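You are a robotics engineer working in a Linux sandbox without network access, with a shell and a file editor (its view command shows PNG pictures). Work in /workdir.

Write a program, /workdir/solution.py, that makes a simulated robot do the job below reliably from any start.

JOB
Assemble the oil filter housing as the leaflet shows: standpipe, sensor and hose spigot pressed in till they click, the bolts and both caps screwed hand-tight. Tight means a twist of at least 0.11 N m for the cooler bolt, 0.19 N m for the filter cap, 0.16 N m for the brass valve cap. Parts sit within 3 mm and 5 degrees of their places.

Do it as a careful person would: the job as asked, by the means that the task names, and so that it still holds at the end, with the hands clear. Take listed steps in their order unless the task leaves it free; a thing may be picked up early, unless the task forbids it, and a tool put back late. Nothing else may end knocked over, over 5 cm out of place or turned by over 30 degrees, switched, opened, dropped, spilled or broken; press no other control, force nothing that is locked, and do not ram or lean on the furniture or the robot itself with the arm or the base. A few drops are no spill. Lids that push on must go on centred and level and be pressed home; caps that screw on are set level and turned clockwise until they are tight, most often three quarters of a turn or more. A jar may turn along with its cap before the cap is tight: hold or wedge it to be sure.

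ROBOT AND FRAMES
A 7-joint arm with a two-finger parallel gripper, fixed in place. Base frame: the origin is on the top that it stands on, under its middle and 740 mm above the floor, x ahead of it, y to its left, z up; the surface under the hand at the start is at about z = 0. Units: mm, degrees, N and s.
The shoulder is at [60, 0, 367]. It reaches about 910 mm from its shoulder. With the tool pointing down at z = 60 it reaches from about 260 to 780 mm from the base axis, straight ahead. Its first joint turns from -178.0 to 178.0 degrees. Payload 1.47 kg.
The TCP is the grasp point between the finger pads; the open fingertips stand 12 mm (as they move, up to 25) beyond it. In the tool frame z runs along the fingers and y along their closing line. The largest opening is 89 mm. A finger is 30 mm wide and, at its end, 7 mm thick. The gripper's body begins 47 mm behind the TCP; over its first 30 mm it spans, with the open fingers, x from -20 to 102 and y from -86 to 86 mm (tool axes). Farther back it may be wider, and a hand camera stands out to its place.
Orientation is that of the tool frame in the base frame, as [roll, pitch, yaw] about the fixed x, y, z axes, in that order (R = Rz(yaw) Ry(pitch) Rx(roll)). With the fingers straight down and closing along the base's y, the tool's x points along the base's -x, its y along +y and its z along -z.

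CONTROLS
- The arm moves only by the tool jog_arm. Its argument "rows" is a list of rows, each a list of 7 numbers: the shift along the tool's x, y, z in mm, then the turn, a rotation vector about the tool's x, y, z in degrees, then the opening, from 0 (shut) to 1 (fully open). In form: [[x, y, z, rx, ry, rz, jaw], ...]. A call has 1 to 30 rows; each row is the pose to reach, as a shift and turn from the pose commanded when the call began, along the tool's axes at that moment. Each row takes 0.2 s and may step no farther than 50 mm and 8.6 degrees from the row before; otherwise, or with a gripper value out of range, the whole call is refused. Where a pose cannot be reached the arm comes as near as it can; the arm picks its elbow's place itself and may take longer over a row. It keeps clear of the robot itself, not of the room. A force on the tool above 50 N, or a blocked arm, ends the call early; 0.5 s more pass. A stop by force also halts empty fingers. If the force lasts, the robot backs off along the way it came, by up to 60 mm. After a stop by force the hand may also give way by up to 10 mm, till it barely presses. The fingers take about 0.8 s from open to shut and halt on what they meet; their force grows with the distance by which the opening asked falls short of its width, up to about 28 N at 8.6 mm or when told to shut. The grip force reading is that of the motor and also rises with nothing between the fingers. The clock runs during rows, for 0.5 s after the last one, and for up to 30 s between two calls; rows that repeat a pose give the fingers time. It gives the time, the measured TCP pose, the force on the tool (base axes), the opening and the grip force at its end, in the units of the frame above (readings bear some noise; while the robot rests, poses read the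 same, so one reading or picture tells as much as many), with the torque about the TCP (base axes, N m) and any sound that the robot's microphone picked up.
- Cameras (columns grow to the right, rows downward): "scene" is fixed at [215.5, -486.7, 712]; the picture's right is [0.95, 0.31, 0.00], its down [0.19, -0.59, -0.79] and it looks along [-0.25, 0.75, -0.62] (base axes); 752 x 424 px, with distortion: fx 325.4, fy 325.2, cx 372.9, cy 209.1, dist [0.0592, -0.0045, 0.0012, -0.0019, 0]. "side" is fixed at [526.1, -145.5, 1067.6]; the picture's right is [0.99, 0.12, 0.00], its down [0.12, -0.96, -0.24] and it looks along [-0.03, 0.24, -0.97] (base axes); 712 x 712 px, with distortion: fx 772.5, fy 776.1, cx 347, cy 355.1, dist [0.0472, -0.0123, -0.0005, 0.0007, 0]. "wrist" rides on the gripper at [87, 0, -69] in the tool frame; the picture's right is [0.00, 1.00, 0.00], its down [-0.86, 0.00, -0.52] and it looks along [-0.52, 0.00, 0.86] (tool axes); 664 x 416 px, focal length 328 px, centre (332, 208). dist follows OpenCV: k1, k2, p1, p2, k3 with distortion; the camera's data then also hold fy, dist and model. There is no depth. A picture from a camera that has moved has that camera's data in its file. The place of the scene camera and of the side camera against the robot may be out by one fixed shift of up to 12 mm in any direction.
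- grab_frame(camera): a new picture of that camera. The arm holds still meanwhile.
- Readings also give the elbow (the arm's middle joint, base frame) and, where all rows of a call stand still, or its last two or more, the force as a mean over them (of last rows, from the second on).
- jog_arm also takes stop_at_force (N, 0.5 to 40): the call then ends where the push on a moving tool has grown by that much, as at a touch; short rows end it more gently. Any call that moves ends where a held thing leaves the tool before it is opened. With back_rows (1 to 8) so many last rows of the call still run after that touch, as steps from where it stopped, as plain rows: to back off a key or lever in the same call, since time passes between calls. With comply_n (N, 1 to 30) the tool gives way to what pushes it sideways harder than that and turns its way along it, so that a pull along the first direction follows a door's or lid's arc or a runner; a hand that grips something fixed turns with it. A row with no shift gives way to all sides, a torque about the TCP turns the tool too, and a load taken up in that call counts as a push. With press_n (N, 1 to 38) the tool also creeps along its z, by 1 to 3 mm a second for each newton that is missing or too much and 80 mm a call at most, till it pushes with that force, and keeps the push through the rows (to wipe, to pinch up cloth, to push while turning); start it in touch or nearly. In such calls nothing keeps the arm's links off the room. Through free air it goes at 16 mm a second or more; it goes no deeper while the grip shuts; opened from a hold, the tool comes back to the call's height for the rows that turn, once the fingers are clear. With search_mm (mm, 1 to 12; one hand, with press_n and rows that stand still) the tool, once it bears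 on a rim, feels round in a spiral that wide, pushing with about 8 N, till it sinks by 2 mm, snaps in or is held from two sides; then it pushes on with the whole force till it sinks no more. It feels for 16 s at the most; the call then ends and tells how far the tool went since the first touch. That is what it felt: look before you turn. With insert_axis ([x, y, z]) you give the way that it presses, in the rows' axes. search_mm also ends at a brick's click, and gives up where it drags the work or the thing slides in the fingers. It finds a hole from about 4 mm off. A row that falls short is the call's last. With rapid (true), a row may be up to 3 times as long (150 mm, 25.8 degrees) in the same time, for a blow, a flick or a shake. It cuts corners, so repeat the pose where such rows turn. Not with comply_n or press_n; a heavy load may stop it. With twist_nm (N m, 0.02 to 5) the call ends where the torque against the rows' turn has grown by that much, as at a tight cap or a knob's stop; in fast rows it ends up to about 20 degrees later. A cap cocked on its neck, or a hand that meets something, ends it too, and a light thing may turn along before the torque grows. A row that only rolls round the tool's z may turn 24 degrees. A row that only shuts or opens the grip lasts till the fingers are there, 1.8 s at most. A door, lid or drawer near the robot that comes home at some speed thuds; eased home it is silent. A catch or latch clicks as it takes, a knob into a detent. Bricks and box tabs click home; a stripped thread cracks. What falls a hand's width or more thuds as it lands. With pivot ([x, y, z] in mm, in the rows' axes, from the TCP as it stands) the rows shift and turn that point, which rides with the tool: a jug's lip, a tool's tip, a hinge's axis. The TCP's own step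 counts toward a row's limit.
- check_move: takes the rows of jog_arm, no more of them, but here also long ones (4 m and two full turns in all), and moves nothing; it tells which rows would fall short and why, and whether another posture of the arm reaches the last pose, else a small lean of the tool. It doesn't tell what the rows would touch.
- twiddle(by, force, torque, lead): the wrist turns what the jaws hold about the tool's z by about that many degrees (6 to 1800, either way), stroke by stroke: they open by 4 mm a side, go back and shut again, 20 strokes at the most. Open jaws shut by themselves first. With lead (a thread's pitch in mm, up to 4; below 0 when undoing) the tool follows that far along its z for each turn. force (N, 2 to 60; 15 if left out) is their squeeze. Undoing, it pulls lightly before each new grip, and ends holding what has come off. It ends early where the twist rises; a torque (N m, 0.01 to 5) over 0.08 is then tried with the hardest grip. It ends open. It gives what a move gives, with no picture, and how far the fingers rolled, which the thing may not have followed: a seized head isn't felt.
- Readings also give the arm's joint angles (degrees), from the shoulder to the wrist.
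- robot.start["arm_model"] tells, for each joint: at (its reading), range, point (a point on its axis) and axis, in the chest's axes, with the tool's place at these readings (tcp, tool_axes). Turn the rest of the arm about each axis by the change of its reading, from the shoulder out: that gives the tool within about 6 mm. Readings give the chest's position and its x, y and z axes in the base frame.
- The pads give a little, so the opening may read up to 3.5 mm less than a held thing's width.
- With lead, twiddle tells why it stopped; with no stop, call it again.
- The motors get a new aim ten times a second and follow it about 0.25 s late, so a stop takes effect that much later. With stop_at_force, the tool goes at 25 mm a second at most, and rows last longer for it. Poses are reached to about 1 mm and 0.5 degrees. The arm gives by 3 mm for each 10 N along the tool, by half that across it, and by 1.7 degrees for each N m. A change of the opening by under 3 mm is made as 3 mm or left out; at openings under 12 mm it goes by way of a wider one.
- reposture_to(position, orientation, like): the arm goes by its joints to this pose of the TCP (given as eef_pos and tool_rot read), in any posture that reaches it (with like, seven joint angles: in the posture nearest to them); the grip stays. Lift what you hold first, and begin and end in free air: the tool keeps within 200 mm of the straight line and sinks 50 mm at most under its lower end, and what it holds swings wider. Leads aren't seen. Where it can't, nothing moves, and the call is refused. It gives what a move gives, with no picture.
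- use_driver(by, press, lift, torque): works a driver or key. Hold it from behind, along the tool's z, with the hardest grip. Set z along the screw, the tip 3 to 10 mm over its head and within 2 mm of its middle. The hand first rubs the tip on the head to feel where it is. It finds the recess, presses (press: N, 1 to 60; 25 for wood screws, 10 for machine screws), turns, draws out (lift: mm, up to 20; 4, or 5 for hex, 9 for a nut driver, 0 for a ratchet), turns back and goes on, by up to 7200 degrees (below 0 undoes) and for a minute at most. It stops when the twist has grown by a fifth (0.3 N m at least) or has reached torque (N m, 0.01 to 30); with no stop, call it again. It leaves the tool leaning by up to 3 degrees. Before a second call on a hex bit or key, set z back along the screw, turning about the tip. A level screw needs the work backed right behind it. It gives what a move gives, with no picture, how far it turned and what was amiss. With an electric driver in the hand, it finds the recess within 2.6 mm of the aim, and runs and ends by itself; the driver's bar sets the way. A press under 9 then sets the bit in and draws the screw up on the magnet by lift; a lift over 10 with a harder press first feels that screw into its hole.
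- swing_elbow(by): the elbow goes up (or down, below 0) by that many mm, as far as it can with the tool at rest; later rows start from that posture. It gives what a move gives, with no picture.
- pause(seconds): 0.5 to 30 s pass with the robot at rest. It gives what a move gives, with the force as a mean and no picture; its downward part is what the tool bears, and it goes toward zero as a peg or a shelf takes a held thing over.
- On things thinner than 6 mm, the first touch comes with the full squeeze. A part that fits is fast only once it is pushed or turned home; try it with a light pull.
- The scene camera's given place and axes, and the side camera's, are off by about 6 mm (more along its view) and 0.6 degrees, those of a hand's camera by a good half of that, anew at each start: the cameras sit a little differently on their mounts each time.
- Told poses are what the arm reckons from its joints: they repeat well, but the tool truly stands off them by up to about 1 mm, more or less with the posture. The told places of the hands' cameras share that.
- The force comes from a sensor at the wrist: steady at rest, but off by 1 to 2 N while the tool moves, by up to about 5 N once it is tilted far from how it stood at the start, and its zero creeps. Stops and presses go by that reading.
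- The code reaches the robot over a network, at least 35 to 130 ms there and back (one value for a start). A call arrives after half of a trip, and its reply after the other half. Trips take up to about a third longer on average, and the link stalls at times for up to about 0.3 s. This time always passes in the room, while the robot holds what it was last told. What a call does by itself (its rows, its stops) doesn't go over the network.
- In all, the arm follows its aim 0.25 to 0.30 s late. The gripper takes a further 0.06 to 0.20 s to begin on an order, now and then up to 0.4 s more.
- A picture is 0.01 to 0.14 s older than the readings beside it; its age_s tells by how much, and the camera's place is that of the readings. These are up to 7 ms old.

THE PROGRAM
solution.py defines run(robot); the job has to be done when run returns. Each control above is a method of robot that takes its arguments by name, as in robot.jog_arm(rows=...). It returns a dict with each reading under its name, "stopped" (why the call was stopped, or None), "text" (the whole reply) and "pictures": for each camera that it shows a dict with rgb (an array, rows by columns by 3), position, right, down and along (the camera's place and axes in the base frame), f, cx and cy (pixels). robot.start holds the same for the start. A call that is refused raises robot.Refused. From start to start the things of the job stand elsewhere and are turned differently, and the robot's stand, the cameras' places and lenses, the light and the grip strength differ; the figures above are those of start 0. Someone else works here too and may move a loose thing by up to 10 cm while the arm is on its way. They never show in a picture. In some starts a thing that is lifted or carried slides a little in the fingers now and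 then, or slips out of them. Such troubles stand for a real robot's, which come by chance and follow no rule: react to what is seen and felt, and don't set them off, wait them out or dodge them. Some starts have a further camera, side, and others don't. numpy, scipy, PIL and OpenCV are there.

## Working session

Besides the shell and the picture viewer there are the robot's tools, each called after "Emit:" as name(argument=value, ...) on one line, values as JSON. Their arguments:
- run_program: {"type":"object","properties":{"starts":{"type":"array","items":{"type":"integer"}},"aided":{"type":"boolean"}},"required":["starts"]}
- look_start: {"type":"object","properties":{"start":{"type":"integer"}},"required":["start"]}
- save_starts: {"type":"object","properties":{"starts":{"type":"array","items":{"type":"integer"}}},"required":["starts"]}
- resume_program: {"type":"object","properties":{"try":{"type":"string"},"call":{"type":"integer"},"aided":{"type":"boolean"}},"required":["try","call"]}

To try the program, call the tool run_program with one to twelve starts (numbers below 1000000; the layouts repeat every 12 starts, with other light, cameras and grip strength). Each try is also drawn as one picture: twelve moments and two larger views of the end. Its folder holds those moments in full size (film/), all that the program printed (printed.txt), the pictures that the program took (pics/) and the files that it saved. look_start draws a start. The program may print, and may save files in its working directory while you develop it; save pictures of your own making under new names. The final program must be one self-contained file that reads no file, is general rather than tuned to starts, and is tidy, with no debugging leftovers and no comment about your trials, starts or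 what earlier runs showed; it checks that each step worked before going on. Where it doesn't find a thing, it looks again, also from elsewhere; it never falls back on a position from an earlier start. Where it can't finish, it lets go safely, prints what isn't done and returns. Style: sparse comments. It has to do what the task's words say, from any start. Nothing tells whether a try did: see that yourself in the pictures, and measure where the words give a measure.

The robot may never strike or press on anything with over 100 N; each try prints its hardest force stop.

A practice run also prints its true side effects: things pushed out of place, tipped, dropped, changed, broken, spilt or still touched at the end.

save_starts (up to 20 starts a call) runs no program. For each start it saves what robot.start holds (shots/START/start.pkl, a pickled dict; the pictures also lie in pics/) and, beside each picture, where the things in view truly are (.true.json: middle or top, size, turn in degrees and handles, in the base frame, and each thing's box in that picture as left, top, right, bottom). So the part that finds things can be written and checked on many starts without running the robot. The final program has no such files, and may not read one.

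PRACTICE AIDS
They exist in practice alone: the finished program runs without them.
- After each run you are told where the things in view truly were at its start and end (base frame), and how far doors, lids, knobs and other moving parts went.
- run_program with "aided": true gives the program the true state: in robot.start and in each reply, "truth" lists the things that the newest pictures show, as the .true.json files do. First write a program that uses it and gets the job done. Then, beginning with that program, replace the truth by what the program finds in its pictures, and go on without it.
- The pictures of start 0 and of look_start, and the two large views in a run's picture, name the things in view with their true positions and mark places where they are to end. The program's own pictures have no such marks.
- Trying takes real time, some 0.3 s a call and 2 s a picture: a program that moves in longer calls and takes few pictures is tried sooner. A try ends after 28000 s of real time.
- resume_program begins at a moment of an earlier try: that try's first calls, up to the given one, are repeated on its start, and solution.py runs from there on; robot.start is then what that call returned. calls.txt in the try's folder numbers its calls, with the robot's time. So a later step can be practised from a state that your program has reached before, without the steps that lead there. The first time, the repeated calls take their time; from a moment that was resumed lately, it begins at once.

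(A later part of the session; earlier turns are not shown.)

```bash
cd /workdir && cat src/j_job.py
```

```text
# ---------------------------------------------------------------- the job

# Heights for each part: its foot when let go and when home, the mouth that it enters, and the rim
# that the fingers stay above; last, how far short of its rest it may be let go.
HEIGHTS = {
    "orange seal": (41, 38, DECK, DECK, 1), "green seal": (41, 38, DECK, DECK, 1),
    "cooler": (DECK, DECK, 52, 53, 0), "bolt": (44, 36, 53, 53, 3),
    "sensor": (31, 29.5, DECK, DECK, 5), "spigot": (32.5, 31, DECK, DECK, 5), "standpipe": (35.2, 34, RIM, RIM, 2),
    "piston": (44, 44, BOSS_TOP, BOSS_TOP, 4), "spring": (64, 64, 72, 64, 2), "brass cap": (50, 44, 83, BOSS_TOP, 0),
    "filter": (48, 48, 118, RIM, 0), "filter cap": (73, 64, 120, RIM, 0),
}
PLACES = {**HOLES, "cooler": [(0, 0)], "standpipe": [BORE], "filter": [BORE], "filter cap": [BORE],
          "piston": [BOSS], "spring": [BOSS], "brass cap": [BOSS]}
ORDER = ("orange seal", "green seal", "cooler", "bolt", "sensor", "spigot", "standpipe", "piston", "spring", "brass cap",
         "filter", "filter cap")
SOFT = ("orange seal", "green seal", "spring")

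# How far above its rest a part may be stopped and still be in its seat.
SLACK = {"orange seal": 6, "green seal": 6, "cooler": 3.5, "bolt": 4, "sensor": 5, "spigot": 5, "standpipe": 4, "piston": 5.5,
         "spring": 4, "brass cap": 6, "filter": 6, "filter cap": 5}

# Pressed parts: the most force, whether they click, and how far the fingertips sink into them.
PRESSES = {"orange seal": (26, False, 4), "green seal": (26, False, 4), "sensor": (45, True, 0), "spigot": (45, True, 0),
           "standpipe": (45, True, 0), "piston": (16, False, 0), "filter": (8, False, 0)}

# Screwed parts: pitch, torque, and the width and height on the part at which the fingertips hold it.
THREADS = {"bolt": (1.25, 0.16, 14, 21.5), "brass cap": (1.5, 0.23, 26, 18), "filter cap": (3.0, 0.27, 32, 70)}


def seats_of(world, kind):
    h, (rest, _, mouth, rim, least) = world.housing, HEIGHTS[kind]
    return [Seat(kind, h.at((xy[0], xy[1], rest)), h.R, mouth, rim, least) for xy in PLACES[kind]]


class Job:
    def __init__(self, robot):
        self.world = World()
        self.arm = Arm(robot, self.world)
        self.scout = Scout(self.arm, self.world)
        self.planner = Planner(self.arm, self.world)
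        self.taken = None

    def assemble(self):
        if self.world.housing is None:
            self.scout.take_stock(self.scout.find_station())
        for kind in ORDER:
            troubles = 0
            for _ in range(12 * NEEDED[kind] + 6):
                if not self.open_seats(kind) or troubles > 6 + 2 * NEEDED[kind]:
                    break
                try:
                    self.advance(kind)
                except Failed as trouble:
                    print(f"{kind}: {trouble}")
                    say("TROUBLE", kind, trouble)  #DBG
                    troubles += 1
                    self.recover(trouble)
            if self.open_seats(kind):
                raise Failed(f"the {kind} could not be fitted")

    def open_seats(self, kind):
        return [s for s in seats_of(self.world, kind) if all(norm((p.pos - s.part.pos)[:2]) > 8 for p in self.world.fitted(kind))]

    def advance(self, kind):
        """Take one part to its seat and fasten it, or else bring one to where that can be done."""
        planner = self.planner
        parts, seats = self.scout.locate(kind), self.open_seats(kind)
        target = stage = seats[0]
        if kind == "bolt" and len(seats) > 1:
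            # The tilted hand cannot reach every hole; a bolt then waits in another one to be taken from above.
            costs = [planner.access(kind, seat) for seat in seats]
            target = seats[np.argmax(costs)]
            stage = target if max(costs) < min(costs) + 3 else seats[np.argmin(costs)]
        plans = []
        for part in parts:
            seat = stage if part.lying else target
            move = planner.pick(part, seat) if part.misses < 2 else None
            if move is not None and move.cost < 7.5 + 20 * (not part.lying):
                plans.append((move.cost - 5 * (not part.lying) + 2 * part.misses, part, seat, move))
        if not plans:
            return self.fetch(parts, stage)
        cost, part, seat, move = min(plans, key=lambda p: p[0])
        say("PLAN", kind, round(cost, 1), "lean", round(angle(move.grip.held.axis, -UP)), "to", self.world.housing.local(seat.part.pos), "stage" * (seat is not target))  #DBG
        placed = self.insert(self.take(part, move), seat)
        if seat is target:
            self.fasten(placed)

    def fetch(self, parts, seat):
        """Move a part that cannot be taken well where it lies."""
        planner = self.planner
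        moves = [(planner.snatch(p) if p.kind != "cooler" and p.axis[2] > -0.7 and p.misses < 4 else None, p) for p in parts]
        move, part = min(moves, key=lambda m: (m[0].cost if m[0] else 20) + 2 * m[1].misses)
        plan = planner.drag(part) if move is None or move.cost > 6 else None
        if plan is not None and part.misses < 6:
            say("DRAG", part.kind, plan[1], round(plan[0].cost, 1))  #DBG
            return self.drag(part, *plan)
        if move is None:
            self.scout.ghosts.append(part)
            self.scout.lose(part)
            raise Failed("the part is out of the hand's reach")
        say("SNATCH", part.kind, round(move.cost, 1), "width", move.grip.width, move.opening, move.grip.held.middle)  #DBG
        self.take(part, move)
        self.put_down([seat])

    def approach(self, part, move):
        """Go over a part, see that it is still there, and shift the move to where it is now."""
        arm = self.arm
        wide = min(OPEN, max(move.opening + 30, 50))
        arm.set_gap(wide if arm_clearance(move.q[None], self.world.solids(), hand_balls(wide))[0] > 5 else move.opening)
        arm.go(move.q)
        arm.slide(move.points[0], move.R)
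        before = part.moved(part.pos, part.R)
        part.inspected = False
        if not self.scout.confirm(part, arm.view()) and not part.misses:
            part.misses += 0.5
            raise Failed("the part is not seen where it was")
        part.misses += 1
        T = part.R @ before.R.T if part.kind == "cooler" else swing(before.axis, part.axis)
        move.R, move.points = T @ move.R, move.points + (part.middle + T @ (move.points[-1] - before.middle) - move.points[-1])
        arm.opening = move.opening
        arm.slide(move.points[0], move.R, rest=3)

    def descend(self, move, step=3.0, force=5.0):
        """Follow a move down. Returns how far above its end the tool was stopped."""
        arm = self.arm
        if not arm.lower(move.points[2], 5.0, 7.0):
            arm.lower(move.points[3], step, force)
        return arm.p[2] - move.points[3][2]

    def take(self, part, move):
        """Grip a part and lift it."""
        arm, width = self.arm, move.grip.width
        self.approach(part, move)
        if self.descend(move) > 2.5:
            arm.back_out(move)
            raise Failed("the fingers met something on the way down")
        p, R = arm.p, arm.R
        arm.set_gap(width - 3 if part.kind in SOFT else 0)
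        say("shut", arm.gap, "of", width, arm.reply["finger_force"], arm.force, "at", p - move.points[3])  #DBG
        if not max(width - 4.5, arm.opening + 0.5) < arm.gap < width + 3:
            arm.set_gap(max(move.opening, arm.gap + 6))
            arm.back_out(move)
            raise Failed("the fingers did not close on the part")
        held = Part(part.kind, R.T @ (part.pos - p), R.T @ part.R)
        if abs(held.axis[1]) < 0.7:
            middle = held.middle * (1, 0, 1)
            held.R = swing(held.axis, held.axis * (1, 0, 1)) @ held.R
            held.pos = middle - held.axis * held.length / 2
        grip = Grip(held, arm.gap)
        self.world.parts.remove(part)
        arm.load, self.taken = held, (part, Move(grip, R, move.points, move.q))
        arm.back_out(move)
        say("lifted", arm.gap, arm.force)  #DBG
        return grip

    def let_go(self, move):
        arm = self.arm
        held, arm.load = arm.load, None
        part = held.moved(arm.p + arm.R @ held.pos, arm.R @ held.R)
        arm.aim = (arm.p, arm.aim[1])
        arm.set_gap(max(arm.gap, GRIPPED[held.kind][2] * (held.kind in SOFT)) + 8.5)
        arm.back_out(move)
        return part

    def put_down(self, seats):
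        """Lay the held part on a free spot, the way it lay when it was taken."""
        arm = self.arm
        move = self.planner.lay_down(*self.taken, seats)
        if move is None:
            raise Failed("there is no free spot on the bench")
        arm.go(move.q)
        arm.slide(move.points[0], move.R)
        short = self.descend(move, 2.0, 4.0)
        part = self.let_go(move)
        say("put down", round(short, 1), part.middle, move.cost)  #DBG
        self.world.parts.append(self.scout.rested(part) or part)

    def drag(self, part, move, shift):
        """Press the shut fingertips on a part and slide it."""
        arm = self.arm
        self.approach(part, move)
        move.points[3, 2] -= 4
        short = self.descend(move, 1.0, 3.0)
        if short < 10:
            arm.slide(arm.p - UP * 2.2, rest=2)
            say("pressing", round(short, 1), arm.force)  #DBG
            stop = arm.slide(arm.aim[0] + shift, step=3, stop_at_force=25)
            say("dragged", stop, arm.force)  #DBG
            move.points += (arm.p - move.points[3]) * (1, 1, 0)
        arm.back_out(move)
        self.scout.lose(part, (part.middle + arm.p) / 2)

    def insert(self, grip, seat):
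        """Bring the held part to its seat and let it go there."""
        arm, kind = self.arm, grip.held.kind
        move = self.planner.place(grip, seat)
        if move is None:
            raise Failed("there is no way to the seat with this grip")
        arm.go(move.q)
        arm.slide(move.points[0], move.R)
        if abs(arm.gap - grip.width) > 2.5:
            raise Failed("the part has shifted in the fingers")
        check_hold(self, seat)  #DBG
        short = self.descend(move, 1.5, 3.0 if kind in SOFT else 5.0)
        say("inserted", kind, "short", round(short, 1), "foot", self.world.housing.local(arm.p + arm.R @ grip.held.pos), arm.force)  #DBG
        if short > SLACK[kind] and kind not in SOFT and kind != "cooler":
            arm.jog([arm.aim] * 3, press_n=10, search_mm=5, insert_axis=(arm.aim[1].T @ -UP).tolist())
            short = arm.p[2] - move.points[3][2]
            say("searched", round(short, 1), self.world.housing.local(arm.p + arm.R @ grip.held.pos), arm.force, arm.reply["stopped"])  #DBG
        if short > SLACK[kind]:
            arm.back_out(move)
            raise Failed("the part did not go into its seat")
        self.let_go(move)
        part = seat.part.moved(seat.part.pos, seat.part.R)
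        self.world.parts.append(part)
        return part

    def fasten(self, part):
        """Press or screw a part home, and make sure that it is."""
        kind = part.kind
        if kind in THREADS:
            self.screw(part)
        elif kind in PRESSES:
            self.press(part)
        else:
            self.see_seated(part)
        part.pos[2], part.fitted = HEIGHTS[kind][1], True
        say("FITTED", kind, off_truth(self.arm, part), "t", self.arm.reply["t"])  #DBG

    def see_seated(self, part):
        seat = part.pos
        if not self.scout.inspect(part):
            self.scout.lose(part)
            raise Failed("the part is not in its seat")
        part.inspected = True
        if norm((part.pos - seat)[:2]) > 2 or abs(turn_of(part.R @ self.world.housing.R.T)[2]) > 2 * (part.kind == "cooler" or 99):
            raise Failed("the part sits askew")

    def come_over(self, part, tips, gap, turning=False):
        arm = self.arm
        move = self.planner.overhead(part, tips, gap, turning)
        arm.set_gap(gap)
        arm.go(move.q)
        arm.slide(move.points[0], move.R)
        return move

    def press(self, part):
        """Press a part home with the shut fingertips."""
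        arm, kind = self.arm, part.kind
        most, clicks, sinks = PRESSES[kind]
        home = HEIGHTS[kind][1] + part.length
        move = self.come_over(part, home - 3, 0.0)
        move.points[2, 2] = move.points[3, 2] + 14
        first = self.descend(move, 1.0, 3.0) - 3
        heard, log = False, []
        for _ in range(30 if -2 < first < 8 else 0):
            push = arm.force[2]
            if heard or push > most or arm.p[2] - tip_of(0) < home - sinks - 2.5:
                break
            arm.slide(arm.aim[0] + arm.force * (0.1, 0.1, 0) - UP * (2.0 if push < most / 2 else 1.0), rest=2)
            heard = "heard" in arm.reply["text"]
            log.append(f"{arm.p[2] - tip_of(0) - home:.1f}:{arm.force[2]:.0f}/{norm(arm.force[:2]):.0f}" + "!" * bool(arm.reply["stopped"]))  #DBG
        last = arm.p[2] - tip_of(0) - home
        say("press", kind, "first", round(first, 1), " ".join(log), "heard" * heard)  #DBG
        arm.back_out(move)
        if not (heard if clicks else -2 < first < 8 and -sinks - 2 < last < 1.5 - sinks / 2):
            raise Failed("the part did not go home")

    def screw(self, part):
        """Turn a part down till it is tight."""
        arm, kind = self.arm, part.kind
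        pitch, torque, width, height = THREADS[kind]
        rest, home = HEIGHTS[kind][:2]
        move = self.come_over(part, part.pos[2] + height, width + 12, True)
        tight = False
        if self.descend(move) < 2:
            arm.set_gap(0)
            say("screw grip", arm.gap, arm.force)  #DBG
            left = (rest - home) / pitch * 360 + 720 if abs(arm.gap - width) < width / 7 + 1.5 else 0
            for _ in range(8):
                if tight or left <= 0:
                    break
                reply = arm.call("twiddle", by=min(left, 1080), force=15, torque=torque, lead=pitch)
                tight = "twist" in (reply["stopped"] or "")
                left -= max(reply.get("fingers rolled", 1080), 90)
                say("twiddle", reply.get("fingers rolled"), reply["stopped"], arm.p, arm.force, reply["moment"])  #DBG
            arm.aim = (arm.p, arm.R)
            arm.set_gap(width + 12)
        arm.back_out(move)
        if tight:
            arm.set_gap(0)
            top = np.array([*part.pos[:2], home + part.length + tip_of(0)])
            arm.lower(top + UP * 12, 5.0)
            arm.lower(top - UP * 3, 1.0, 3.0)
            height = arm.p[2] - top[2]
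            say("top", round(height, 1))  #DBG
            arm.back_out(move)
        if not tight or abs(height) > 2:
            raise Failed("the part did not screw down")

    def recover(self, trouble):
        """Get the hand empty after a step has failed."""
        arm = self.arm
        for _ in range(2):
            if arm.load is not None and isinstance(trouble, Dropped):
                self.scout.lose(arm.load, arm.p)
                arm.load = None
                arm.set_gap(arm.gap + 20)
            if arm.load is not None:
                try:
                    self.put_down(self.open_seats(arm.load.kind))
                except Failed as more:
                    trouble = more
        if arm.load is not None:
            raise Failed(f"the {arm.load.kind} could not be put down")

    def leave(self):
        """Take the hand well clear."""
        arm = self.arm
        if arm.load is not None:
            arm.lower(arm.p * (1, 1, 0), 5.0)
            arm.load = None
        arm.set_gap(max(arm.gap + 20, 50))
        arm.slide(arm.aim[0] + UP * np.clip(260 - arm.p[2], 1, 120), stop_at_force=10)


def run(robot):
    job = Job(robot)
    try:
        resume(job)  #DBG
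        job.assemble()
        print("The oil filter housing is assembled.")
    except Failed as trouble:
        left = [kind for kind in ORDER if len(job.world.fitted(kind)) < NEEDED[kind]]
        print(f"Stopped: {trouble}. Not done: {', '.join(left)}.")
    try:
        job.leave()
        say("END cpu", round(time.process_time()), "t", job.arm.reply["t"], "pictures", len(KEPT))  #DBG
    except Failed as trouble:
        print(f"The hand could not be taken clear: {trouble}.")
```

```bash
cd /workdir && cat src/a_base.py src/b_world.py
```

```text
"""Assemble the oil filter housing in the leaflet's order.

Units are mm, degrees and N. A pose is a pair (position, rotation matrix) in the base frame.
"""
import copy
import functools
import itertools

import cv2
import numpy as np
from scipy.ndimage import map_coordinates
from scipy.optimize import least_squares
from scipy.spatial.transform import Rotation

EX, EY, UP = np.eye(3)


class Failed(Exception):
    """A step did not work."""


class Dropped(Failed):
    """The held part has left the fingers."""


# ---------------------------------------------------------------- geometry

def norm(v):
    return np.linalg.norm(v, axis=-1)


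def unit(v):
    v = np.asarray(v, float)
    return v / np.maximum(norm(v), 1e-9)[..., None]


def turn(vector):
    return Rotation.from_rotvec(np.asarray(vector, float), degrees=True).as_matrix()


def turn_of(R):
    return Rotation.from_matrix(R).as_rotvec(degrees=True)


def heading(yaw, rise=0.0):
    yaw, rise = np.radians(yaw), np.radians(rise)
    return np.array([np.cos(yaw) * np.cos(rise), np.sin(yaw) * np.cos(rise), np.sin(rise)])


def yaw_of(v):
    return float(np.degrees(np.arctan2(v[1], v[0])))


def angle(a, b):
    return float(np.degrees(np.arccos(np.clip(unit(a) @ unit(b), -1, 1))))


def frame(z, x=None):
    """The rotation with this z axis whose x axis lies nearest to x."""
    z = unit(z)
    x = np.asarray((EX if abs(z[0]) < 0.8 else EY) if x is None else x, float)
    x = unit(x - z * (x @ z))
    return np.column_stack([x, np.cross(z, x), z])


def swing(a, b):
    """The least rotation that takes direction a to b."""
    axis = np.cross(a, b)
    return turn((unit(axis) if norm(axis) > 1e-8 else frame(a)[:, 0]) * angle(a, b))


def ring(count):
    t = np.linspace(0, 2 * np.pi, count, endpoint=False)
    return np.column_stack([np.cos(t), np.sin(t), 0 * t])


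class Place:
    """An upright frame on the bench."""

    def __init__(self, origin, yaw):
        self.origin = np.array([origin[0], origin[1], origin[2] if len(origin) > 2 else 0.0], float)
        self.yaw = float(yaw)
        self.R = turn(UP * yaw)

    def at(self, points):
        return np.asarray(points, float) @ self.R.T + self.origin

    def local(self, points):
        return (np.asarray(points, float) - self.origin) @ self.R


# ---------------------------------------------------------------- pictures

# Weights of the logarithms of red, green and blue.
MIXES = {"light": (1 / 3, 1 / 3, 1 / 3), "dark": (-1 / 3, -1 / 3, -1 / 3), "orange": (1, -1, 0), "green": (-0.5, 1, -0.5),
         "blue": (-1, 0, 1), "grey": (-1, 0, 1), "yellow": (0.5, 0.5, -1), "purple": (0.5, -1, 0.5)}


class View:
    """A picture and its camera. mount is the camera's error on its bracket: shift and turn."""

    def __init__(self, picture, mount=None):
        self.rgb = np.ascontiguousarray(picture["rgb"])
        self.told = np.array(picture["position"], float)
        axes = np.array([picture["right"], picture["down"], picture["along"]], float).T
        self.told_axes = Rotation.from_matrix(axes).as_matrix()
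        self.focal = np.array([picture["f"], picture.get("fy", picture["f"])], float)
        self.centre = np.array([picture["cx"], picture["cy"]], float)
        self.dist = picture.get("dist")
        self.size = np.array(self.rgb.shape[1::-1])
        self.free = np.ones(self.rgb.shape[:2], np.uint8)
        self.remount(np.zeros(6) if mount is None else mount)

    def remount(self, mount):
        self.eye = self.told + self.told_axes @ mount[:3]
        self.axes = self.told_axes @ turn(mount[3:])

    def project(self, points):
        c = (np.asarray(points, float) - self.eye) @ self.axes
        xy = c[..., :2] / np.maximum(c[..., 2:], 1.0)
        if self.dist is not None:
            k1, k2, p1, p2 = self.dist[:4]
            xy = np.clip(xy, -2.2, 2.2)
            x, y = xy[..., 0], xy[..., 1]
            r2 = x * x + y * y
            k = 1 + k1 * r2 + k2 * r2 * r2
            xy = np.stack([x * k + 2 * p1 * x * y + p2 * (r2 + 2 * x * x),
                           y * k + 2 * p2 * x * y + p1 * (r2 + 2 * y * y)], -1)
        return xy * self.focal + self.centre

    def shows(self, pixels, border=4):
        inside = ((pixels >= border) & (pixels < self.size - border - 1)).all(-1)
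        u, v = np.moveaxis(np.clip(pixels, 0, self.size - 1).round().astype(int), -1, 0)
        return inside & (self.free[v, u] > 0)

    @functools.lru_cache(maxsize=6)
    def channels(self):
        return cv2.split(np.log(blur(self.rgb.astype(np.float32), 0.6) + 12))

    def map(self, name):
        """A one-channel version of the picture in which a certain look is high."""
        return sum(np.float32(w) * c for w, c in zip(MIXES[name], self.channels()))

    def flatten(self, image, grid):
        """Resample an image at a grid of points in the room; also tell which of them it shows."""
        pixels = self.project(grid).astype(np.float32)
        out = cv2.remap(image, pixels[..., 0], pixels[..., 1], cv2.INTER_LINEAR, borderMode=cv2.BORDER_REPLICATE)
        return out, self.shows(pixels)


def level_grid(low, high, step, z):
    x, y = np.meshgrid(np.arange(low[0], high[0], step), np.arange(low[1], high[1], step))
    return np.stack([x, y, np.full_like(x, z, dtype=float)], -1).astype(float)


def blur(image, sigma):
    return cv2.GaussianBlur(image, (0, 0), sigma)


# ---------------------------------------------------------------- the things of the job

DECK = 43.7
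LEDGE = 8.0
RACK_TOP = 26.0
FLANGE = 9.0
BORE = np.array([-145.0, 0.0])
BOSS = np.array([-89.0, -68.0])
BOSS_TOP = 53.0
RIM = 74.6

# Holes in the housing's frame: x, y and radius.
HOLES = {
    "orange seal": [(-32, -20, 11.4), (32, 20, 11.4)],
    "green seal": [(32, -20, 9.4), (-32, 20, 9.4)],
    "bolt": [(-66, 28, 4.4), (66, 28, 4.4), (-66, -28, 4.4), (66, -28, 4.4)],
    "sensor": [(-19, -68, 6.4)],
    "spigot": [(43, -68, 8.4)],
}

# Where things stand in the rack's frame: x, y and the height of their foot.
RACK_SEATS = {
    "orange seal": [(0, 0, 26), (54, 0, 26)],
    "green seal": [(108, 0, 26), (162, 0, 26)],
    "piston": [(0, 104, 21)],
    "spring": [(162, 104, 21)],
    "brass cap": [(108, 156, 26)],
}

# Outlines of the round parts from foot to top: height along the axis, radius.
PROFILES = {
    "orange seal": [(0, 10.5), (14, 10.5)],
    "green seal": [(0, 8.5), (14, 8.5)],
    "bolt": [(0, 2.7), (1, 3.7), (18.8, 3.7), (18.8, 8.2), (20, 8.2), (20, 7.6), (30, 7.2)],
    "sensor": [(0, 4.3), (1.2, 5.4), (14.3, 5.4), (14.3, 11), (23.8, 11), (23.8, 9.1), (42, 8.5)],
    "spigot": [(0, 6.2), (1, 7.3), (13.7, 7.6), (13.7, 12.8), (17, 12.8), (17, 9), (48, 9)],
    "standpipe": [(0, 5.5), (1.2, 6.9), (10, 7), (10, 15), (14.3, 15), (14.3, 10.1), (75, 10.1), (84, 6.3)],
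    "piston": [(0, 7), (20, 7), (20, 3.5), (28, 3.2)],
    "spring": [(0, 6.4), (19, 6.4)],
    "brass cap": [(0, 14.5), (11, 14.5), (11, 13), (44, 13)],
    "filter": [(0, 23.5), (72, 23.5)],
    "filter cap": [(0, 28.3), (10.5, 28.3), (10.5, 32.5), (14.7, 32.5), (14.7, 29.6), (63.3, 28.8), (67.3, 23.6),
                   (67.3, 17.5), (80, 17.3)],
}
COOLER_PLATE = (78, 40)
COOLER_BLOCK = (37, 28.5)
COOLER_TOP = 47.0
LEAFLET = (420, 320)
LEAFLET_LEAN = 20.0


class Solid:
    """A box whose edges along its z are rounded; with full rounding, a cylinder."""

    def __init__(self, centre, R, half, corner=0.0):
        self.centre, self.R = np.asarray(centre, float), R
        self.half, self.corner = np.asarray(half, float), corner
        self.reach = np.abs(R) @ self.half

    def distance(self, points):
        d = np.abs((points - self.centre) @ self.R) - self.half
        x, y, z = d[..., 0] + self.corner, d[..., 1] + self.corner, d[..., 2]
        side = np.hypot(np.maximum(x, 0), np.maximum(y, 0)) + np.minimum(np.maximum(x, y), 0) - self.corner
        return np.hypot(np.maximum(side, 0), np.maximum(z, 0)) + np.minimum(np.maximum(side, z), 0)


def block(place, low, high, corner=0.0):
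    low, high = np.array(low, float), np.array(high, float)
    return Solid(place.at((low + high) / 2), place.R, (high - low) / 2, corner)


def pillar(place, xy, radius, low, high):
    return Solid(place.at([xy[0], xy[1], (low + high) / 2]), place.R, (radius, radius, (high - low) / 2), radius)


def clearance(points, radii, solids, limit=30.0):
    """How far each ball stands off the solids and the bench, up to the limit."""
    flat = points.reshape(-1, 3)
    radii = np.broadcast_to(radii, points.shape[:-1]).ravel()
    out = np.minimum(limit, flat[:, 2] - radii)
    span = radii + limit
    low, high = (flat - span[:, None]).min(0), (flat + span[:, None]).max(0)
    x, y, z = flat.T.copy()
    for s in solids:
        if (s.centre - s.reach > high).any() or (s.centre + s.reach < low).any():
            continue
        i = np.flatnonzero(np.abs(z - s.centre[2]) < span + s.reach[2])
        i = i[(np.abs(x[i] - s.centre[0]) < span[i] + s.reach[0]) & (np.abs(y[i] - s.centre[1]) < span[i] + s.reach[1])]
        if len(i):
            out[i] = np.minimum(out[i], s.distance(flat[i]) - radii[i])
    return out.reshape(points.shape[:-1])


def hidden(points, eye, solids, start=2.0):
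    """Which points the solids hide from the eye."""
    flat = points.reshape(-1, 3)
    out = np.zeros(len(flat), bool)
    for s in solids:
        o, d = (flat - s.centre) @ s.R, (eye - flat) @ s.R
        length = norm(d)
        d = d / length[:, None] + 1e-9
        a, b = (-s.half - o) / d, (s.half - o) / d
        near, far = np.maximum(np.minimum(a, b).max(1), start), np.minimum(np.maximum(a, b).min(1), length)
        i = np.flatnonzero((near < far) & ~out)
        if len(i):
            t = near[i, None] + (far - near)[i, None] * np.linspace(0.04, 0.96, 9)
            out[i] = s.distance(flat[i, None] + t[..., None] * (d[i] @ s.R.T)[:, None]).min(1) < -0.3
    return out.reshape(points.shape[:-1])


class Part:
    """A part with the middle of its foot at pos; the z of R points to its top."""

    def __init__(self, kind, pos, R):
        self.kind, self.pos, self.R = kind, np.array(pos, float), R
        self.fitted = False
        self.score = 0.0
        self.views = []
        self.inspected = False
        self.misses = 0

    @property
    def axis(self):
        return self.R[:, 2]

    @property
    def lying(self):
        return abs(self.axis[2]) < 0.7

    @property
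    def length(self):
        return COOLER_TOP if self.kind == "cooler" else PROFILES[self.kind][-1][0]

    @property
    def radius(self):
        return 85.0 if self.kind == "cooler" else max(r for _, r in PROFILES[self.kind])

    @property
    def middle(self):
        return self.pos + self.axis * self.length / 2

    def moved(self, pos, R):
        return Part(self.kind, pos, R)

    def solids(self):
        if self.kind == "cooler":
            return [Solid(self.pos + self.axis * FLANGE / 2, self.R, (*COOLER_PLATE, FLANGE / 2), 9),
                    Solid(self.middle, self.R, (*COOLER_BLOCK, COOLER_TOP / 2), 9)]
        out = []
        for (s0, r0), (s1, r1) in zip(PROFILES[self.kind], PROFILES[self.kind][1:]):
            if s1 > s0:
                r = (r0 + r1) / 2
                out.append(Solid(self.pos + self.axis * (s0 + s1) / 2, self.R, (r, r, (s1 - s0) / 2), r))
        return out

    def balls(self):
        """Balls that stand for the part while it is carried: x, y, z, radius in its own frame."""
        if self.kind == "cooler":
            return np.array([(x, y, 4.5, 4.5) for x in np.linspace(-74, 74, 11) for y in np.linspace(-36, 36, 6)])
        out = []
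        for s in Part(self.kind, (0, 0, 0), np.eye(3)).solids():
            r, z, h = s.half[0], s.centre[2], s.half[2]
            size = min(r, h, 6.0)
            for level in np.linspace(z - h + size, z + h - size, int(np.ceil(h / size / 1.5))):
                around = ring(10 if r > 12 else 6) * (r - size) if r > size + 0.5 else np.zeros((1, 3))
                out += [(x, y, level, size) for x, y, _ in around]
        return np.array(out)


BASE = Place((0, 0), 0)
STAND = [
    block(BASE, (-138, -128, 68), (140, 216, 101)),
    pillar(BASE, (0, 0), 128, 0, 70),
    pillar(BASE, (-92, 172), 29, 100, 1400),
    pillar(BASE, (-92, 172), 44, 100, 118),
]
COLUMN = pillar(BASE, (60, 0), 52, 100, 330)
HEADROOM = 76.0
BLANKET = block(BASE, (-2000, -2000, -10), (2000, 2000, HEADROOM))


class World:
    """What is known of the bench."""

    def __init__(self):
        self.housing = self.rack = self.leaflet = None
        self.parts = []

    def instead(self, part, other):
        """A copy in which another part takes the place of this one."""
        world = copy.copy(self)
        world.parts = [other if p is part else p for p in self.parts]
        return world

    def loose(self, kind):
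        return [p for p in self.parts if p.kind == kind and not p.fitted]

    def fitted(self, kind):
        return [p for p in self.parts if p.kind == kind and p.fitted]

    def housing_solids(self, cup=True):
        h = self.housing
        out = [block(h, (-203, -98, 0), (97, 58, LEDGE), 6),
               block(h, (-124, -42, 0), (81, 42, DECK), 10),
               block(h, (-108, -89, 0), (63, -20, DECK), 12),
               pillar(h, BORE, 39, 0, DECK),
               pillar(h, BOSS, 10.5, DECK, BOSS_TOP)]
        out += [pillar(h, xy, 5.5, LEDGE, 12) for xy in itertools.product((-193, 87), (-88, 48))]
        return out + [pillar(h, BORE, 33.5, DECK, RIM)] * cup

    def room(self):
        out = list(STAND)
        if self.housing is None:
            return out
        out.append(block(self.housing, (-2000, 440, -100), (2000, 900, 2000)))
        if self.leaflet is None:
            return out + [block(self.housing, (-400, 130, 0), (260, 440, 150)),
                          block(self.housing, (-400, 180, 0), (260, 440, 310))]
        R = self.leaflet.R @ turn(-EX * LEAFLET_LEAN)
        w, h = LEAFLET[0] / 2 + 5, LEAFLET[1] / 2
        return out + [Solid(self.leaflet.origin + R @ (0, 6, h), R, (w, 10, h + 4)),
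                      block(self.leaflet, (-w, 55, 0), (w, 215, 150))]

    def solids(self, without=(), cup=True):
        out = self.room()
        if self.housing is not None:
            out += self.housing_solids(cup)
        if self.rack is not None:
            out.append(block(self.rack, (-27, -27, 0), (189, 183, RACK_TOP), 3))
        for part in self.parts:
            if not any(part is w for w in without):
                out += part.solids()
        return out

    def floor(self, point):
        """The height of the fixed surface under a point."""
        tops = [0.0]
        fixed = self.housing_solids(False)[:4] + [block(self.rack, (-27, -27, 0), (189, 183, RACK_TOP))]
        for s in fixed + [s for cooler in self.fitted("cooler") for s in cooler.solids()]:
            if s.distance(np.array([point[0], point[1], s.centre[2]])) < 0:
                tops.append(s.centre[2] + s.half[2])
        return max(tops)
```

```bash
cd /workdir && cat src/h_plan.py
```

```text
# ---------------------------------------------------------------- choosing grips

# The stretch of each part's axis that may be gripped, and its width there.
GRIPPED = {
    "orange seal": (0, 14, 21), "green seal": (0, 14, 17), "cooler": (14, 47, 57), "bolt": (20, 30, 14),
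    "sensor": (24, 42, 17.6), "spigot": (17, 48, 18), "standpipe": (15, 75, 20.2), "piston": (0, 20, 14),
    "spring": (0, 19, 13), "brass cap": (11, 44, 26), "filter": (0, 72, 47), "filter cap": (15, 63, 58.5),
}
PAD = (15.5, 40.0)


class Seat:
    """Where a part goes: its foot at rest, the height to pass over, and the rim that the fingers stay above."""

    def __init__(self, kind, pos, R, mouth, rim, least):
        self.part, self.mouth, self.rim, self.least = Part(kind, pos, R), mouth, rim, least
        self.round = kind != "cooler"


class Grip:
    """A way to hold a part: its pose in the tool's frame, and how wide the fingers stand."""

    def __init__(self, held, width, cost=0.0):
        self.held, self.width, self.cost = held, width, cost

    def tool_poses(self, part, spins):
        R = part.R @ about(UP, np.asarray(spins, float)) @ self.held.R.T
        return part.pos - R @ self.held.pos, R

    def reach_down(self):
        """The lowest height along the part's axis to which the fingertips reach."""
        corners = np.array([(x, 0, tip_of(self.width)) for x in (-PAD[0], PAD[0])])
        return float(((corners - self.held.pos) @ self.held.axis).min())


def grips(part, floor, lowest, leans, lengthwise=False, most=7):
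    """Grips across a part's axis whose fingertips stay above the floor and above that height on the part."""
    low, high, width = GRIPPED[part.kind]
    width = 2 * COOLER_BLOCK[0] if lengthwise else width
    tip, out = tip_of(width), []
    heights = np.linspace(low, high, int(high - low) + 1)
    wider = [] if part.kind == "cooler" else [
        (s, b) for (s0, r0), (s1, r1) in zip(PROFILES[part.kind], PROFILES[part.kind][1:]) if min(r0, r1) > width / 2 + 1
        for s in np.linspace(s0, s1, 4) for b in np.linspace(-1, 1, 9) * np.sqrt(min(r0, r1) ** 2 - width ** 2 / 4)]
    wider = np.array(wider or [(1e3, 0)])
    for lean in leans:
        R = turn(EY * (180 - lean))
        along, across = R[[0, 2], 2], R[[0, 2], 0]
        s, b = (a.ravel() for a in np.meshgrid(np.arange(low - 14, high + 16, 1.5 if high - low < 35 else 3),
                                               np.arange(-30, 30.1, 1 if width < 30 else 3)))
        foot = (0, tip) - s[:, None] * along - b[:, None] * across

        def inside(points, margin):
            x, z = np.moveaxis(foot[:, None] + points[:, :1] * along + points[:, 1:] * across, -1, 0)
            return (np.abs(x) < PAD[0] + margin) & (z < tip + margin) & (z > tip - PAD[1] - margin)

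        touch = inside(np.column_stack([heights, 0 * heights]), -1.5)
        length = touch.sum(1)
        centre = touch @ heights / np.maximum(length, 1)
        edge = np.array([PAD[0], -PAD[0]])
        corner_s, corner_b = s[:, None] + edge * along[0], b[:, None] + edge * across[0]
        side = np.sign(across[1] + 1e-9) * np.sqrt(max(0.0, 1 - part.axis[2] ** 2))
        over = (part.pos[2] + corner_s * part.axis[2] - corner_b * side).min(1) - floor
        x, z = (foot + centre[:, None] * along).T
        cost = (2.5 * np.maximum(0, 1 - length / min(18, high - low)) + 4 * np.maximum(0, 1 - (tip - z) / min(12, width / 2))
                + np.abs(x) / 40 + np.abs(centre - part.length / 2) / 60 + np.maximum(0, 2.2 - over) * 0.4
                + np.maximum(0, lowest[1] - corner_s.min(1)) * 0.12)
        good = (length >= 7) & (over > 1.0) & (corner_s.min(1) > lowest[0]) & ~inside(wider, 1.3).any(1)
        taken = []
        for i in np.flatnonzero(good)[np.argsort(cost[good])]:
            if all(norm(foot[i] - foot[j]) > max(3.5, (high - low) / 7) for j in taken):
                grip = Grip(Part(part.kind, (foot[i, 0], 0, foot[i, 1]), R @ turn(UP * 90 * lengthwise)), width, cost[i] + lengthwise)
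                if min((s.distance(BODY_BALLS[:, :3]) - BODY_BALLS[:, 3]).min() for s in grip.held.solids()) > 3:
                    out.append(grip)
                taken.append(i)
                if len(taken) == most:
                    break
    return out


def pinches(part, rng, count, daring):
    """Random tool poses at which the pads close on a round part's sides or ends: p, R, width and cost."""
    profile = np.array(PROFILES[part.kind])
    heights = np.arange(0.5, part.length, 1.0)
    radii = np.interp(heights, *profile.T)
    ends = (rng.random(count) < 0.3) & part.lying & (part.length < OPEN - 4)
    skew, tilt, roll, x, y = rng.uniform(-1, 1, (5, count)) * np.array([(22, 48, 28, 16, 5)]).T * daring
    yaw = yaw_of(part.axis) + 90 * ends + 180 * rng.integers(2, size=count) if part.lying else rng.uniform(0, 360, count)
    R = about(UP, yaw + skew) @ turn(EY * 180) @ about(EY, tilt) @ about(EX, roll)
    station = np.where(ends, part.length / 2, rng.uniform(0, part.length, count))
    depth = 2 + rng.random(count) ** 2 * part.radius
    origin = part.pos + part.axis * station[:, None] - (R @ np.column_stack([x, y, -depth])[..., None])[..., 0]
    line = (part.pos + part.axis * heights[:, None] - origin[:, None]) @ R
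    outside = np.hypot(np.maximum(np.abs(line[..., 0]) - PAD[0], 0), np.maximum(line[..., 2], 0))
    covered = (np.abs(line[..., 0]) < PAD[0] - 1) & (line[..., 2] < -1.9)
    radius = (radii * covered).max(1)
    touch = covered & (radii > radius[:, None] - 1.3)
    bulge = np.sqrt(np.maximum(0, radii ** 2 - np.maximum(outside - 1, 0) ** 2)) * (outside < 12)
    sides = touch.any(1) & (bulge.max(1) < radius + 1.3)
    good = np.where(ends, covered[:, 0] & covered[:, -1], sides)
    width = np.where(ends, np.ceil(part.length + part.radius * np.abs(np.radians(skew)) + 0.5), 2 * np.round(radius))
    reach = np.where(ends, 0, np.abs(touch @ heights / np.maximum(touch.sum(1), 1) - part.length / 2))
    cost = (np.abs(tilt) / 50 + np.abs(roll) / 15 + np.abs(skew) / 10 + np.abs(y) / 6 + 5 / depth + reach / 30
            + np.where(ends, 0.6 + (x / 12) ** 2, 3 / np.maximum(touch.sum(1), 2)))
    good &= width < OPEN - 2
    tips = np.array([tip_of(w) for w in width[good]])
    return origin[good] - R[good, :, 2] * tips[:, None], R[good], width[good], cost[good]


def pose_costs(p, R, solids):
    """What it costs the arm to reach each pose; infinite where it cannot."""
    out = np.full(len(p), np.inf)
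    for i in range(0, len(p), 200):
        q, cost = postures(p[i:i + 200], R[i:i + 200], 12.0)
        rows, best = np.arange(len(q))[:, None], np.argsort(cost, 1)[:, :10:2]
        q, cost = q[rows, best], cost[rows, best]
        some = np.isfinite(cost)
        if some.any():
            room = arm_clearance(q[some], solids)
            cost[some] += np.where(room > 3, (30 - room) / 15, np.inf)
        out[i:i + 200] = cost.min(1)
    return out


def tightness(room, least):
    return np.where(room > least, 1.5 / (np.maximum(room, least) + 0.3), np.inf)


def opening_costs(p, R, width, solids, own=()):
    """How tight it is for the open hand at each pose, and the opening to come in with."""
    cost, openings = np.full(len(p), np.inf), np.zeros(len(p))
    for extra, penalty in ((16, 0.0), (8, 0.8)) + ((24, 0.2), (5, 1.5)) * bool(own):
        opening = min(OPEN, width + extra)
        tried = tightness(hand_clearance(p, R, hand_balls(opening), solids), 0.7) + penalty
        if own:
            balls = finger_balls(opening)
            points = balls[:, :3] @ np.swapaxes(R, 1, 2) + p[:, None]
            tried += tightness(np.min([s.distance(points) - balls[:, 3] for s in own], (0, 2)), 0.8)
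        openings, cost = np.where(tried < cost, opening, openings), np.minimum(tried, cost)
    return cost, openings


class Move:
    """A straight way in: the tool's orientation, its points from high to deep, and the posture at the first."""

    def __init__(self, grip, R, points, q, opening=None, cost=0.0):
        self.grip, self.R, self.points, self.q, self.opening, self.cost = grip, R, points, q, opening, cost


class Planner:
    def __init__(self, arm, world):
        self.arm, self.world = arm, world

    def way_in(self, p, R, hand, solids, rise=0.0, straight=8.0, held=None):
        """Points from over the clutter down to a pose, and the posture to begin in, or None.

        The last stretch is straight down; held is a part that is left at the end of it.
        """
        lowest = p[2] + (hand[:, :3] @ R[2] - hand[:, 3]).min()
        height = max(HEADROOM + 8 - lowest, rise + 12, 45)
        inward = unit((SHOULDER - p) * (1, 1, 0))
        ways = [UP, unit(UP - R[:, 2]), UP + inward * 0.5, UP - inward * 0.5, unit(UP * 0.4 - R[:, 2])]
        left = [] if held is None else held.moved(p + R @ held.pos, R @ held.R).solids()
        here = hand_clearance(p, R, hand, solids + left)
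        for way in ways:
            turning = p + UP * straight
            points = np.array([turning + way * (height - straight) / max(way[2], 0.55), turning, p])
            points = np.vstack([points[0], (points[0] + turning) / 2, points[1:]])
            dense = np.vstack([np.linspace(a, b, 8) for a, b in zip(points, points[1:])])
            room = hand_clearance(dense, R[None], hand, solids + left)
            if room.min() < min(here - 0.3, 2.5) or hand_clearance(dense[0], R, hand, solids) < 5:
                continue
            if held is not None and hand_clearance(dense[:16], R[None], hand_balls(OPEN, held)[-len(held.balls()):], solids).min() < 2:
                continue
            found = line_posture(points, R, solids, self.arm.q)
            if found is not None:
                return points, found[0][0]
        return None

    def depth(self, grip, seat):
        """How far short of its seat a part has to be let go for the fingers to stay above the rim."""
        return max(0.0, seat.rim + 1.2 - seat.part.pos[2] - grip.reach_down())

    def placings(self, grip, seat, solids, spins):
        p, R = grip.tool_poses(seat.part, spins)
        p = p + UP * self.depth(grip, seat)
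        room = np.minimum(*(hand_clearance(p, R, hand_balls(gap), solids) for gap in (grip.width, min(OPEN, grip.width + 8))))
        return p, R, tightness(room, 0.6)

    def place(self, grip, seat, without=()):
        """The way to bring a part held in that grip to its seat, or None."""
        solids = self.world.solids(without)
        p, R, cost = self.placings(grip, seat, solids, np.arange(0, 360, 7.5 if seat.round else 180))
        some = np.isfinite(cost)
        cost[some] += pose_costs(p[some], R[some], solids)
        for i in np.argsort(cost)[:min(10, np.isfinite(cost).sum())]:
            rise = seat.mouth - seat.part.pos[2] - self.depth(grip, seat)
            lowest = (p[i] + R[i] @ grip.held.pos)[2]
            way = self.way_in(p[i], R[i], hand_balls(min(OPEN, grip.width + 8)), solids,
                              max(rise, HEADROOM - lowest), rise + 8, grip.held)
            if way is not None:
                return Move(grip, R[i], *way)
        return None

    def access(self, kind, seat):
        """What it costs to bring a part that lies in the open to a seat; infinite if that cannot be done."""
        part = resting(kind, np.zeros(3), 0, frame(heading(0, LYING[kind]), UP), 0)
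        free, solids = seat.rim + 1.2 - seat.part.pos[2], self.world.solids()
        best = np.inf
        for grip in grips(part, 0, (free - seat.least, free), (76, 83, 90), most=2):
            p, R, cost = self.placings(grip, seat, solids, np.arange(0, 360, 15))
            some = np.isfinite(cost)
            if some.any():
                best = min(best, grip.cost + (cost[some] + pose_costs(p[some], R[some], solids)).min())
        return best

    def overhead(self, part, tips, gap, turning=False):
        """The way straight down over a part, till the fingertips are at that height."""
        p, solids = np.array([*part.pos[:2], tips + tip_of(gap)]), self.world.solids([part])
        R = about(UP, np.arange(0, 360, 15.0)) @ turn(EY * 180)
        room = hand_clearance(p, R, hand_balls(gap), solids)
        if turning:
            room = np.min([np.roll(room, k) for k in range(-7, 8)], 0)
        points = p + np.outer([max(60, part.pos[2] + part.length + 35 - tips), 30, 10, 0], UP)
        options = []
        for i in np.flatnonzero(room > 0.3):
            found = line_posture(points, R[i], solids, self.arm.q, lambda q: turning * (q[:, 6] / 45) ** 2)
            if found is not None:
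                options.append(Move(None, R[i], points, found[0][0], gap, found[1] + 3 / room[i]))
        if not options:
            raise Failed(f"the hand cannot get over the {part.kind}")
        return min(options, key=lambda m: m.cost)

    def pick(self, part, seat, skip=0):
        """The way to take a part so that it can then be brought to its seat, or None."""
        solids, lying = self.world.solids([part]), part.lying
        if lying:
            part.R = frame(part.axis, UP)
        floor = self.world.floor(part.pos + part.axis * np.mean(GRIPPED[part.kind][:2]))
        free = seat.rim + 1.2 - seat.part.pos[2]
        leans = (48, 55, 62, 69, 76, 83, 90, 98) if lying else (0, 12, -12, 24, -24, 35, -35, 45, -45, 58)
        spins = (0, 12, -12, 180, 192, 168) if lying else np.arange(0, 360, 15 if seat.round else 180)
        choice = grips(part, floor, (free - seat.least, free), leans)
        if not seat.round:
            choice += grips(part, floor, (free - seat.least, free), leans, True)
        options, arm_costs = [], {}

        def arm_cost(key, p, R, cost):
            known = arm_costs.setdefault(key, np.full(len(p), np.nan))
            some = np.isfinite(cost) & np.isnan(known)
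            known[some] = pose_costs(p[some], R[some], solids)
            return np.where(np.isfinite(cost), cost + known, np.inf)

        for grip in choice:
            lean = 90 - round(angle(grip.held.axis, EX)) if grip.held.axis[2] < 0.01 else 98
            key = (lean, grip.width) if seat.round else grip
            p, R = grip.tool_poses(part, spins)
            cost, openings = opening_costs(p, R, grip.width, solids)
            cost = arm_cost(("pick", key), p, R, cost + np.abs(R[:, 2, 1]) * 4)
            if np.isfinite(cost).any():
                there = arm_cost(("place", key), *self.placings(grip, seat, solids, np.arange(0, 360, 15 if seat.round else 180)))
                cost += there.min() + grip.cost + (0 if lying else abs(lean) / 30)
                options += [(cost[i], grip, p[i], R[i], openings[i]) for i in np.argsort(cost)[:3] if np.isfinite(cost[i])]
        placeable = {}
        for cost, grip, p, R, opening in sorted(options, key=lambda o: o[0])[:40]:
            way = self.way_in(p, R, hand_balls(opening, grip.held), solids) if placeable.get(grip, True) else None
            if way is not None and grip not in placeable:
                placeable[grip] = self.place(grip, seat, [part])
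            if way is not None and placeable[grip] and (skip := skip - 1) < 0:
                return Move(grip, R, *way, opening, cost)
        return None

    def snatch(self, part):
        """The way to take a round part merely to move it, or None."""
        solids, options = self.world.solids([part]), []
        near = [s for s in solids if s.distance(part.middle) < 240]
        for batch in range(14):
            p, R, width, cost = pinches(part, self.arm.rng, 1500, min(1.0, 0.35 + 0.2 * batch))
            for size in np.unique(width):
                i = np.flatnonzero(width == size)
                i = i[hand_clearance(p[i], R[i], finger_balls(min(OPEN, size + 5)), near, 2.0) > 0.7]
                i = i[np.argsort(cost[i])[:150]]
                if len(i):
                    tight, openings = opening_costs(p[i], R[i], size, near, part.solids())
                    total = cost[i] + tight
                    free = np.isfinite(total)
                    total[free] += pose_costs(p[i][free], R[i][free], solids)
                    options += [(c, size, p[j], R[j], o) for c, j, o in zip(total, i, openings) if np.isfinite(c)]
            if len(options) > 25 and min(o[0] for o in options) < 2.5 + batch / 2:
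                break
        for cost, width, p, R, opening in sorted(options, key=lambda o: o[0])[:60]:
            grip = Grip(Part(part.kind, R.T @ (part.pos - p), R.T @ part.R), width)
            way = self.way_in(p, R, hand_balls(opening, grip.held), solids)
            if way is not None:
                return Move(grip, R, *way, opening, cost)
        return None

    def free_spots(self, part):
        """Clear places on the bench within easy reach, best first."""
        world = self.world
        spots = world.housing.at(level_grid((-330, -235), (401, 150), 24, 12).reshape(-1, 3))
        room = np.min([s.distance(spots) for s in world.solids([part])], 0) - part.length / 2
        cost = (((norm((spots - SHOULDER)[:, :2]) - 430) / 170) ** 2 + 70 / np.maximum(room, 1)
                + norm(spots - world.housing.origin) / 500)
        taken = []
        for i in np.argsort(cost)[:(room > 35).sum()]:
            if room[i] > 35 and all(norm(spots[i] - t) > 90 for t in taken):
                taken.append(spots[i])
        return [spot * (1, 1, 0) for spot in taken[:4]]

    def lay_down(self, part, move, seats):
        """The way to put a part down where it can be taken well for one of the seats, or None."""
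        solids, best = self.world.solids([part]), (np.inf, None)
        balls = part.balls()
        sink = ((balls[:, :3] @ part.R[2]) - balls[:, 3]).min() + part.pos[2]
        for spot in self.free_spots(part):
            for yaw in range(0, 360, 40):
                T = turn(UP * yaw)
                laid = part.moved(spot + T @ (part.pos - part.middle * (1, 1, 0)) - UP * sink, T @ part.R)
                R = T @ move.R
                p = laid.pos - R @ move.grip.held.pos + UP
                hand = hand_balls(min(OPEN, move.grip.width + 16))
                p[2] += max(0.0, 1.2 - (p[2] + (hand[:, :3] @ R[2] - hand[:, 3]).min()))
                way = self.way_in(p, R, hand_balls(min(OPEN, move.grip.width + 16), move.grip.held), solids)
                if way is None:
                    continue
                if part.lying:
                    laid = resting(part.kind, laid.middle, part.length / 2, frame(heading(yaw_of(laid.axis), LYING[part.kind]), UP), 0)
                planner = Planner(self.arm, self.world.instead(part, laid))
                cost = min((m.cost for m in (planner.pick(laid, seat) for seat in seats) if m), default=99.0)
                if cost < best[0]:
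                    best = (cost, Move(move.grip, R, *way, None, cost))
            if best[0] < 7:
                break
        return best[1]

    def drag(self, part):
        """The way to press the shut fingertips on a part, and the shift that draws it into the open; or None."""
        solids, rng = self.world.solids([part]), self.arm.rng
        near = [s for s in solids if s.distance(part.middle) < 320]
        low, high, width = GRIPPED[part.kind]
        top = part.pos + part.axis * (low + high) / 2 + UP * width / 2 if part.lying else part.middle + UP * part.length / 2
        tilt = rng.uniform(-45, 45, 1200) * (np.arange(1200) % 2)
        R = about(UP, rng.uniform(0, 360, 1200)) @ turn(EY * 180) @ about(EY, tilt)
        x = np.where(tilt == 0, rng.uniform(-11, 11, 1200), -14.5 * np.sign(R[:, 2, 0]))
        p = top - (R @ np.column_stack([x, rng.uniform(-3, 3, 1200), 0 * x + tip_of(0)])[..., None])[..., 0]
        hand = hand_balls(0.0)
        cost = tightness(hand_clearance(p, R, hand, near), 0.7) + np.abs(tilt) / 30 + np.abs(x) / 25
        some = np.flatnonzero(np.isfinite(cost))
        cost[some] += pose_costs(p[some], R[some], solids)
        some = np.argsort(cost)[:min(60, np.isfinite(cost).sum())]
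        for shift in self.drags(part, near)[:8]:
            for i in some:
                line = np.linspace(p[i], p[i] + shift, 9)
                if hand_clearance(line, R[i][None], hand, near).min() > 0.7 and np.isfinite(pose_costs(line[-1:], R[i][None], solids)[0]):
                    way = self.way_in(p[i], R[i], hand, solids)
                    if way is not None:
                        return Move(None, R[i], *way, 0.0, cost[i]), shift
        return None

    def drags(self, part, solids):
        """Level shifts along which a part can slide, best first."""
        balls, options = part.balls(), []
        centres = balls[:, :3] @ part.R.T + part.pos + UP * 2
        walls = [s for s in solids if s.centre[2] + s.reach[2] > centres[:, 2].min()]
        here = clearance(centres, balls[:, 3], solids).min()
        for yaw, length in itertools.product(range(0, 360, 15), (30, 50, 75)):
            shift = heading(yaw_of(part.axis) + yaw) * length
            path = centres + np.linspace(0, 1, 12)[1:, None, None] * shift
            if clearance(path, balls[:, 3], solids).min() > min(here, 0) - 1:
                room = min([s.distance(path[-1]) - balls[:, 3] for s in walls], key=np.min, default=balls[:, 3] + 99).min()
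                far = max(0.0, norm((part.middle + shift - SHOULDER)[:2]) - 690)
                rolling = part.lying * abs(np.sin(np.radians(yaw)))
                options.append((25 / (min(room, 30) + 5) + far / 50 + 3 * rolling + length / 100, shift))
        return [shift for _, shift in sorted(options, key=lambda o: o[0])]
```

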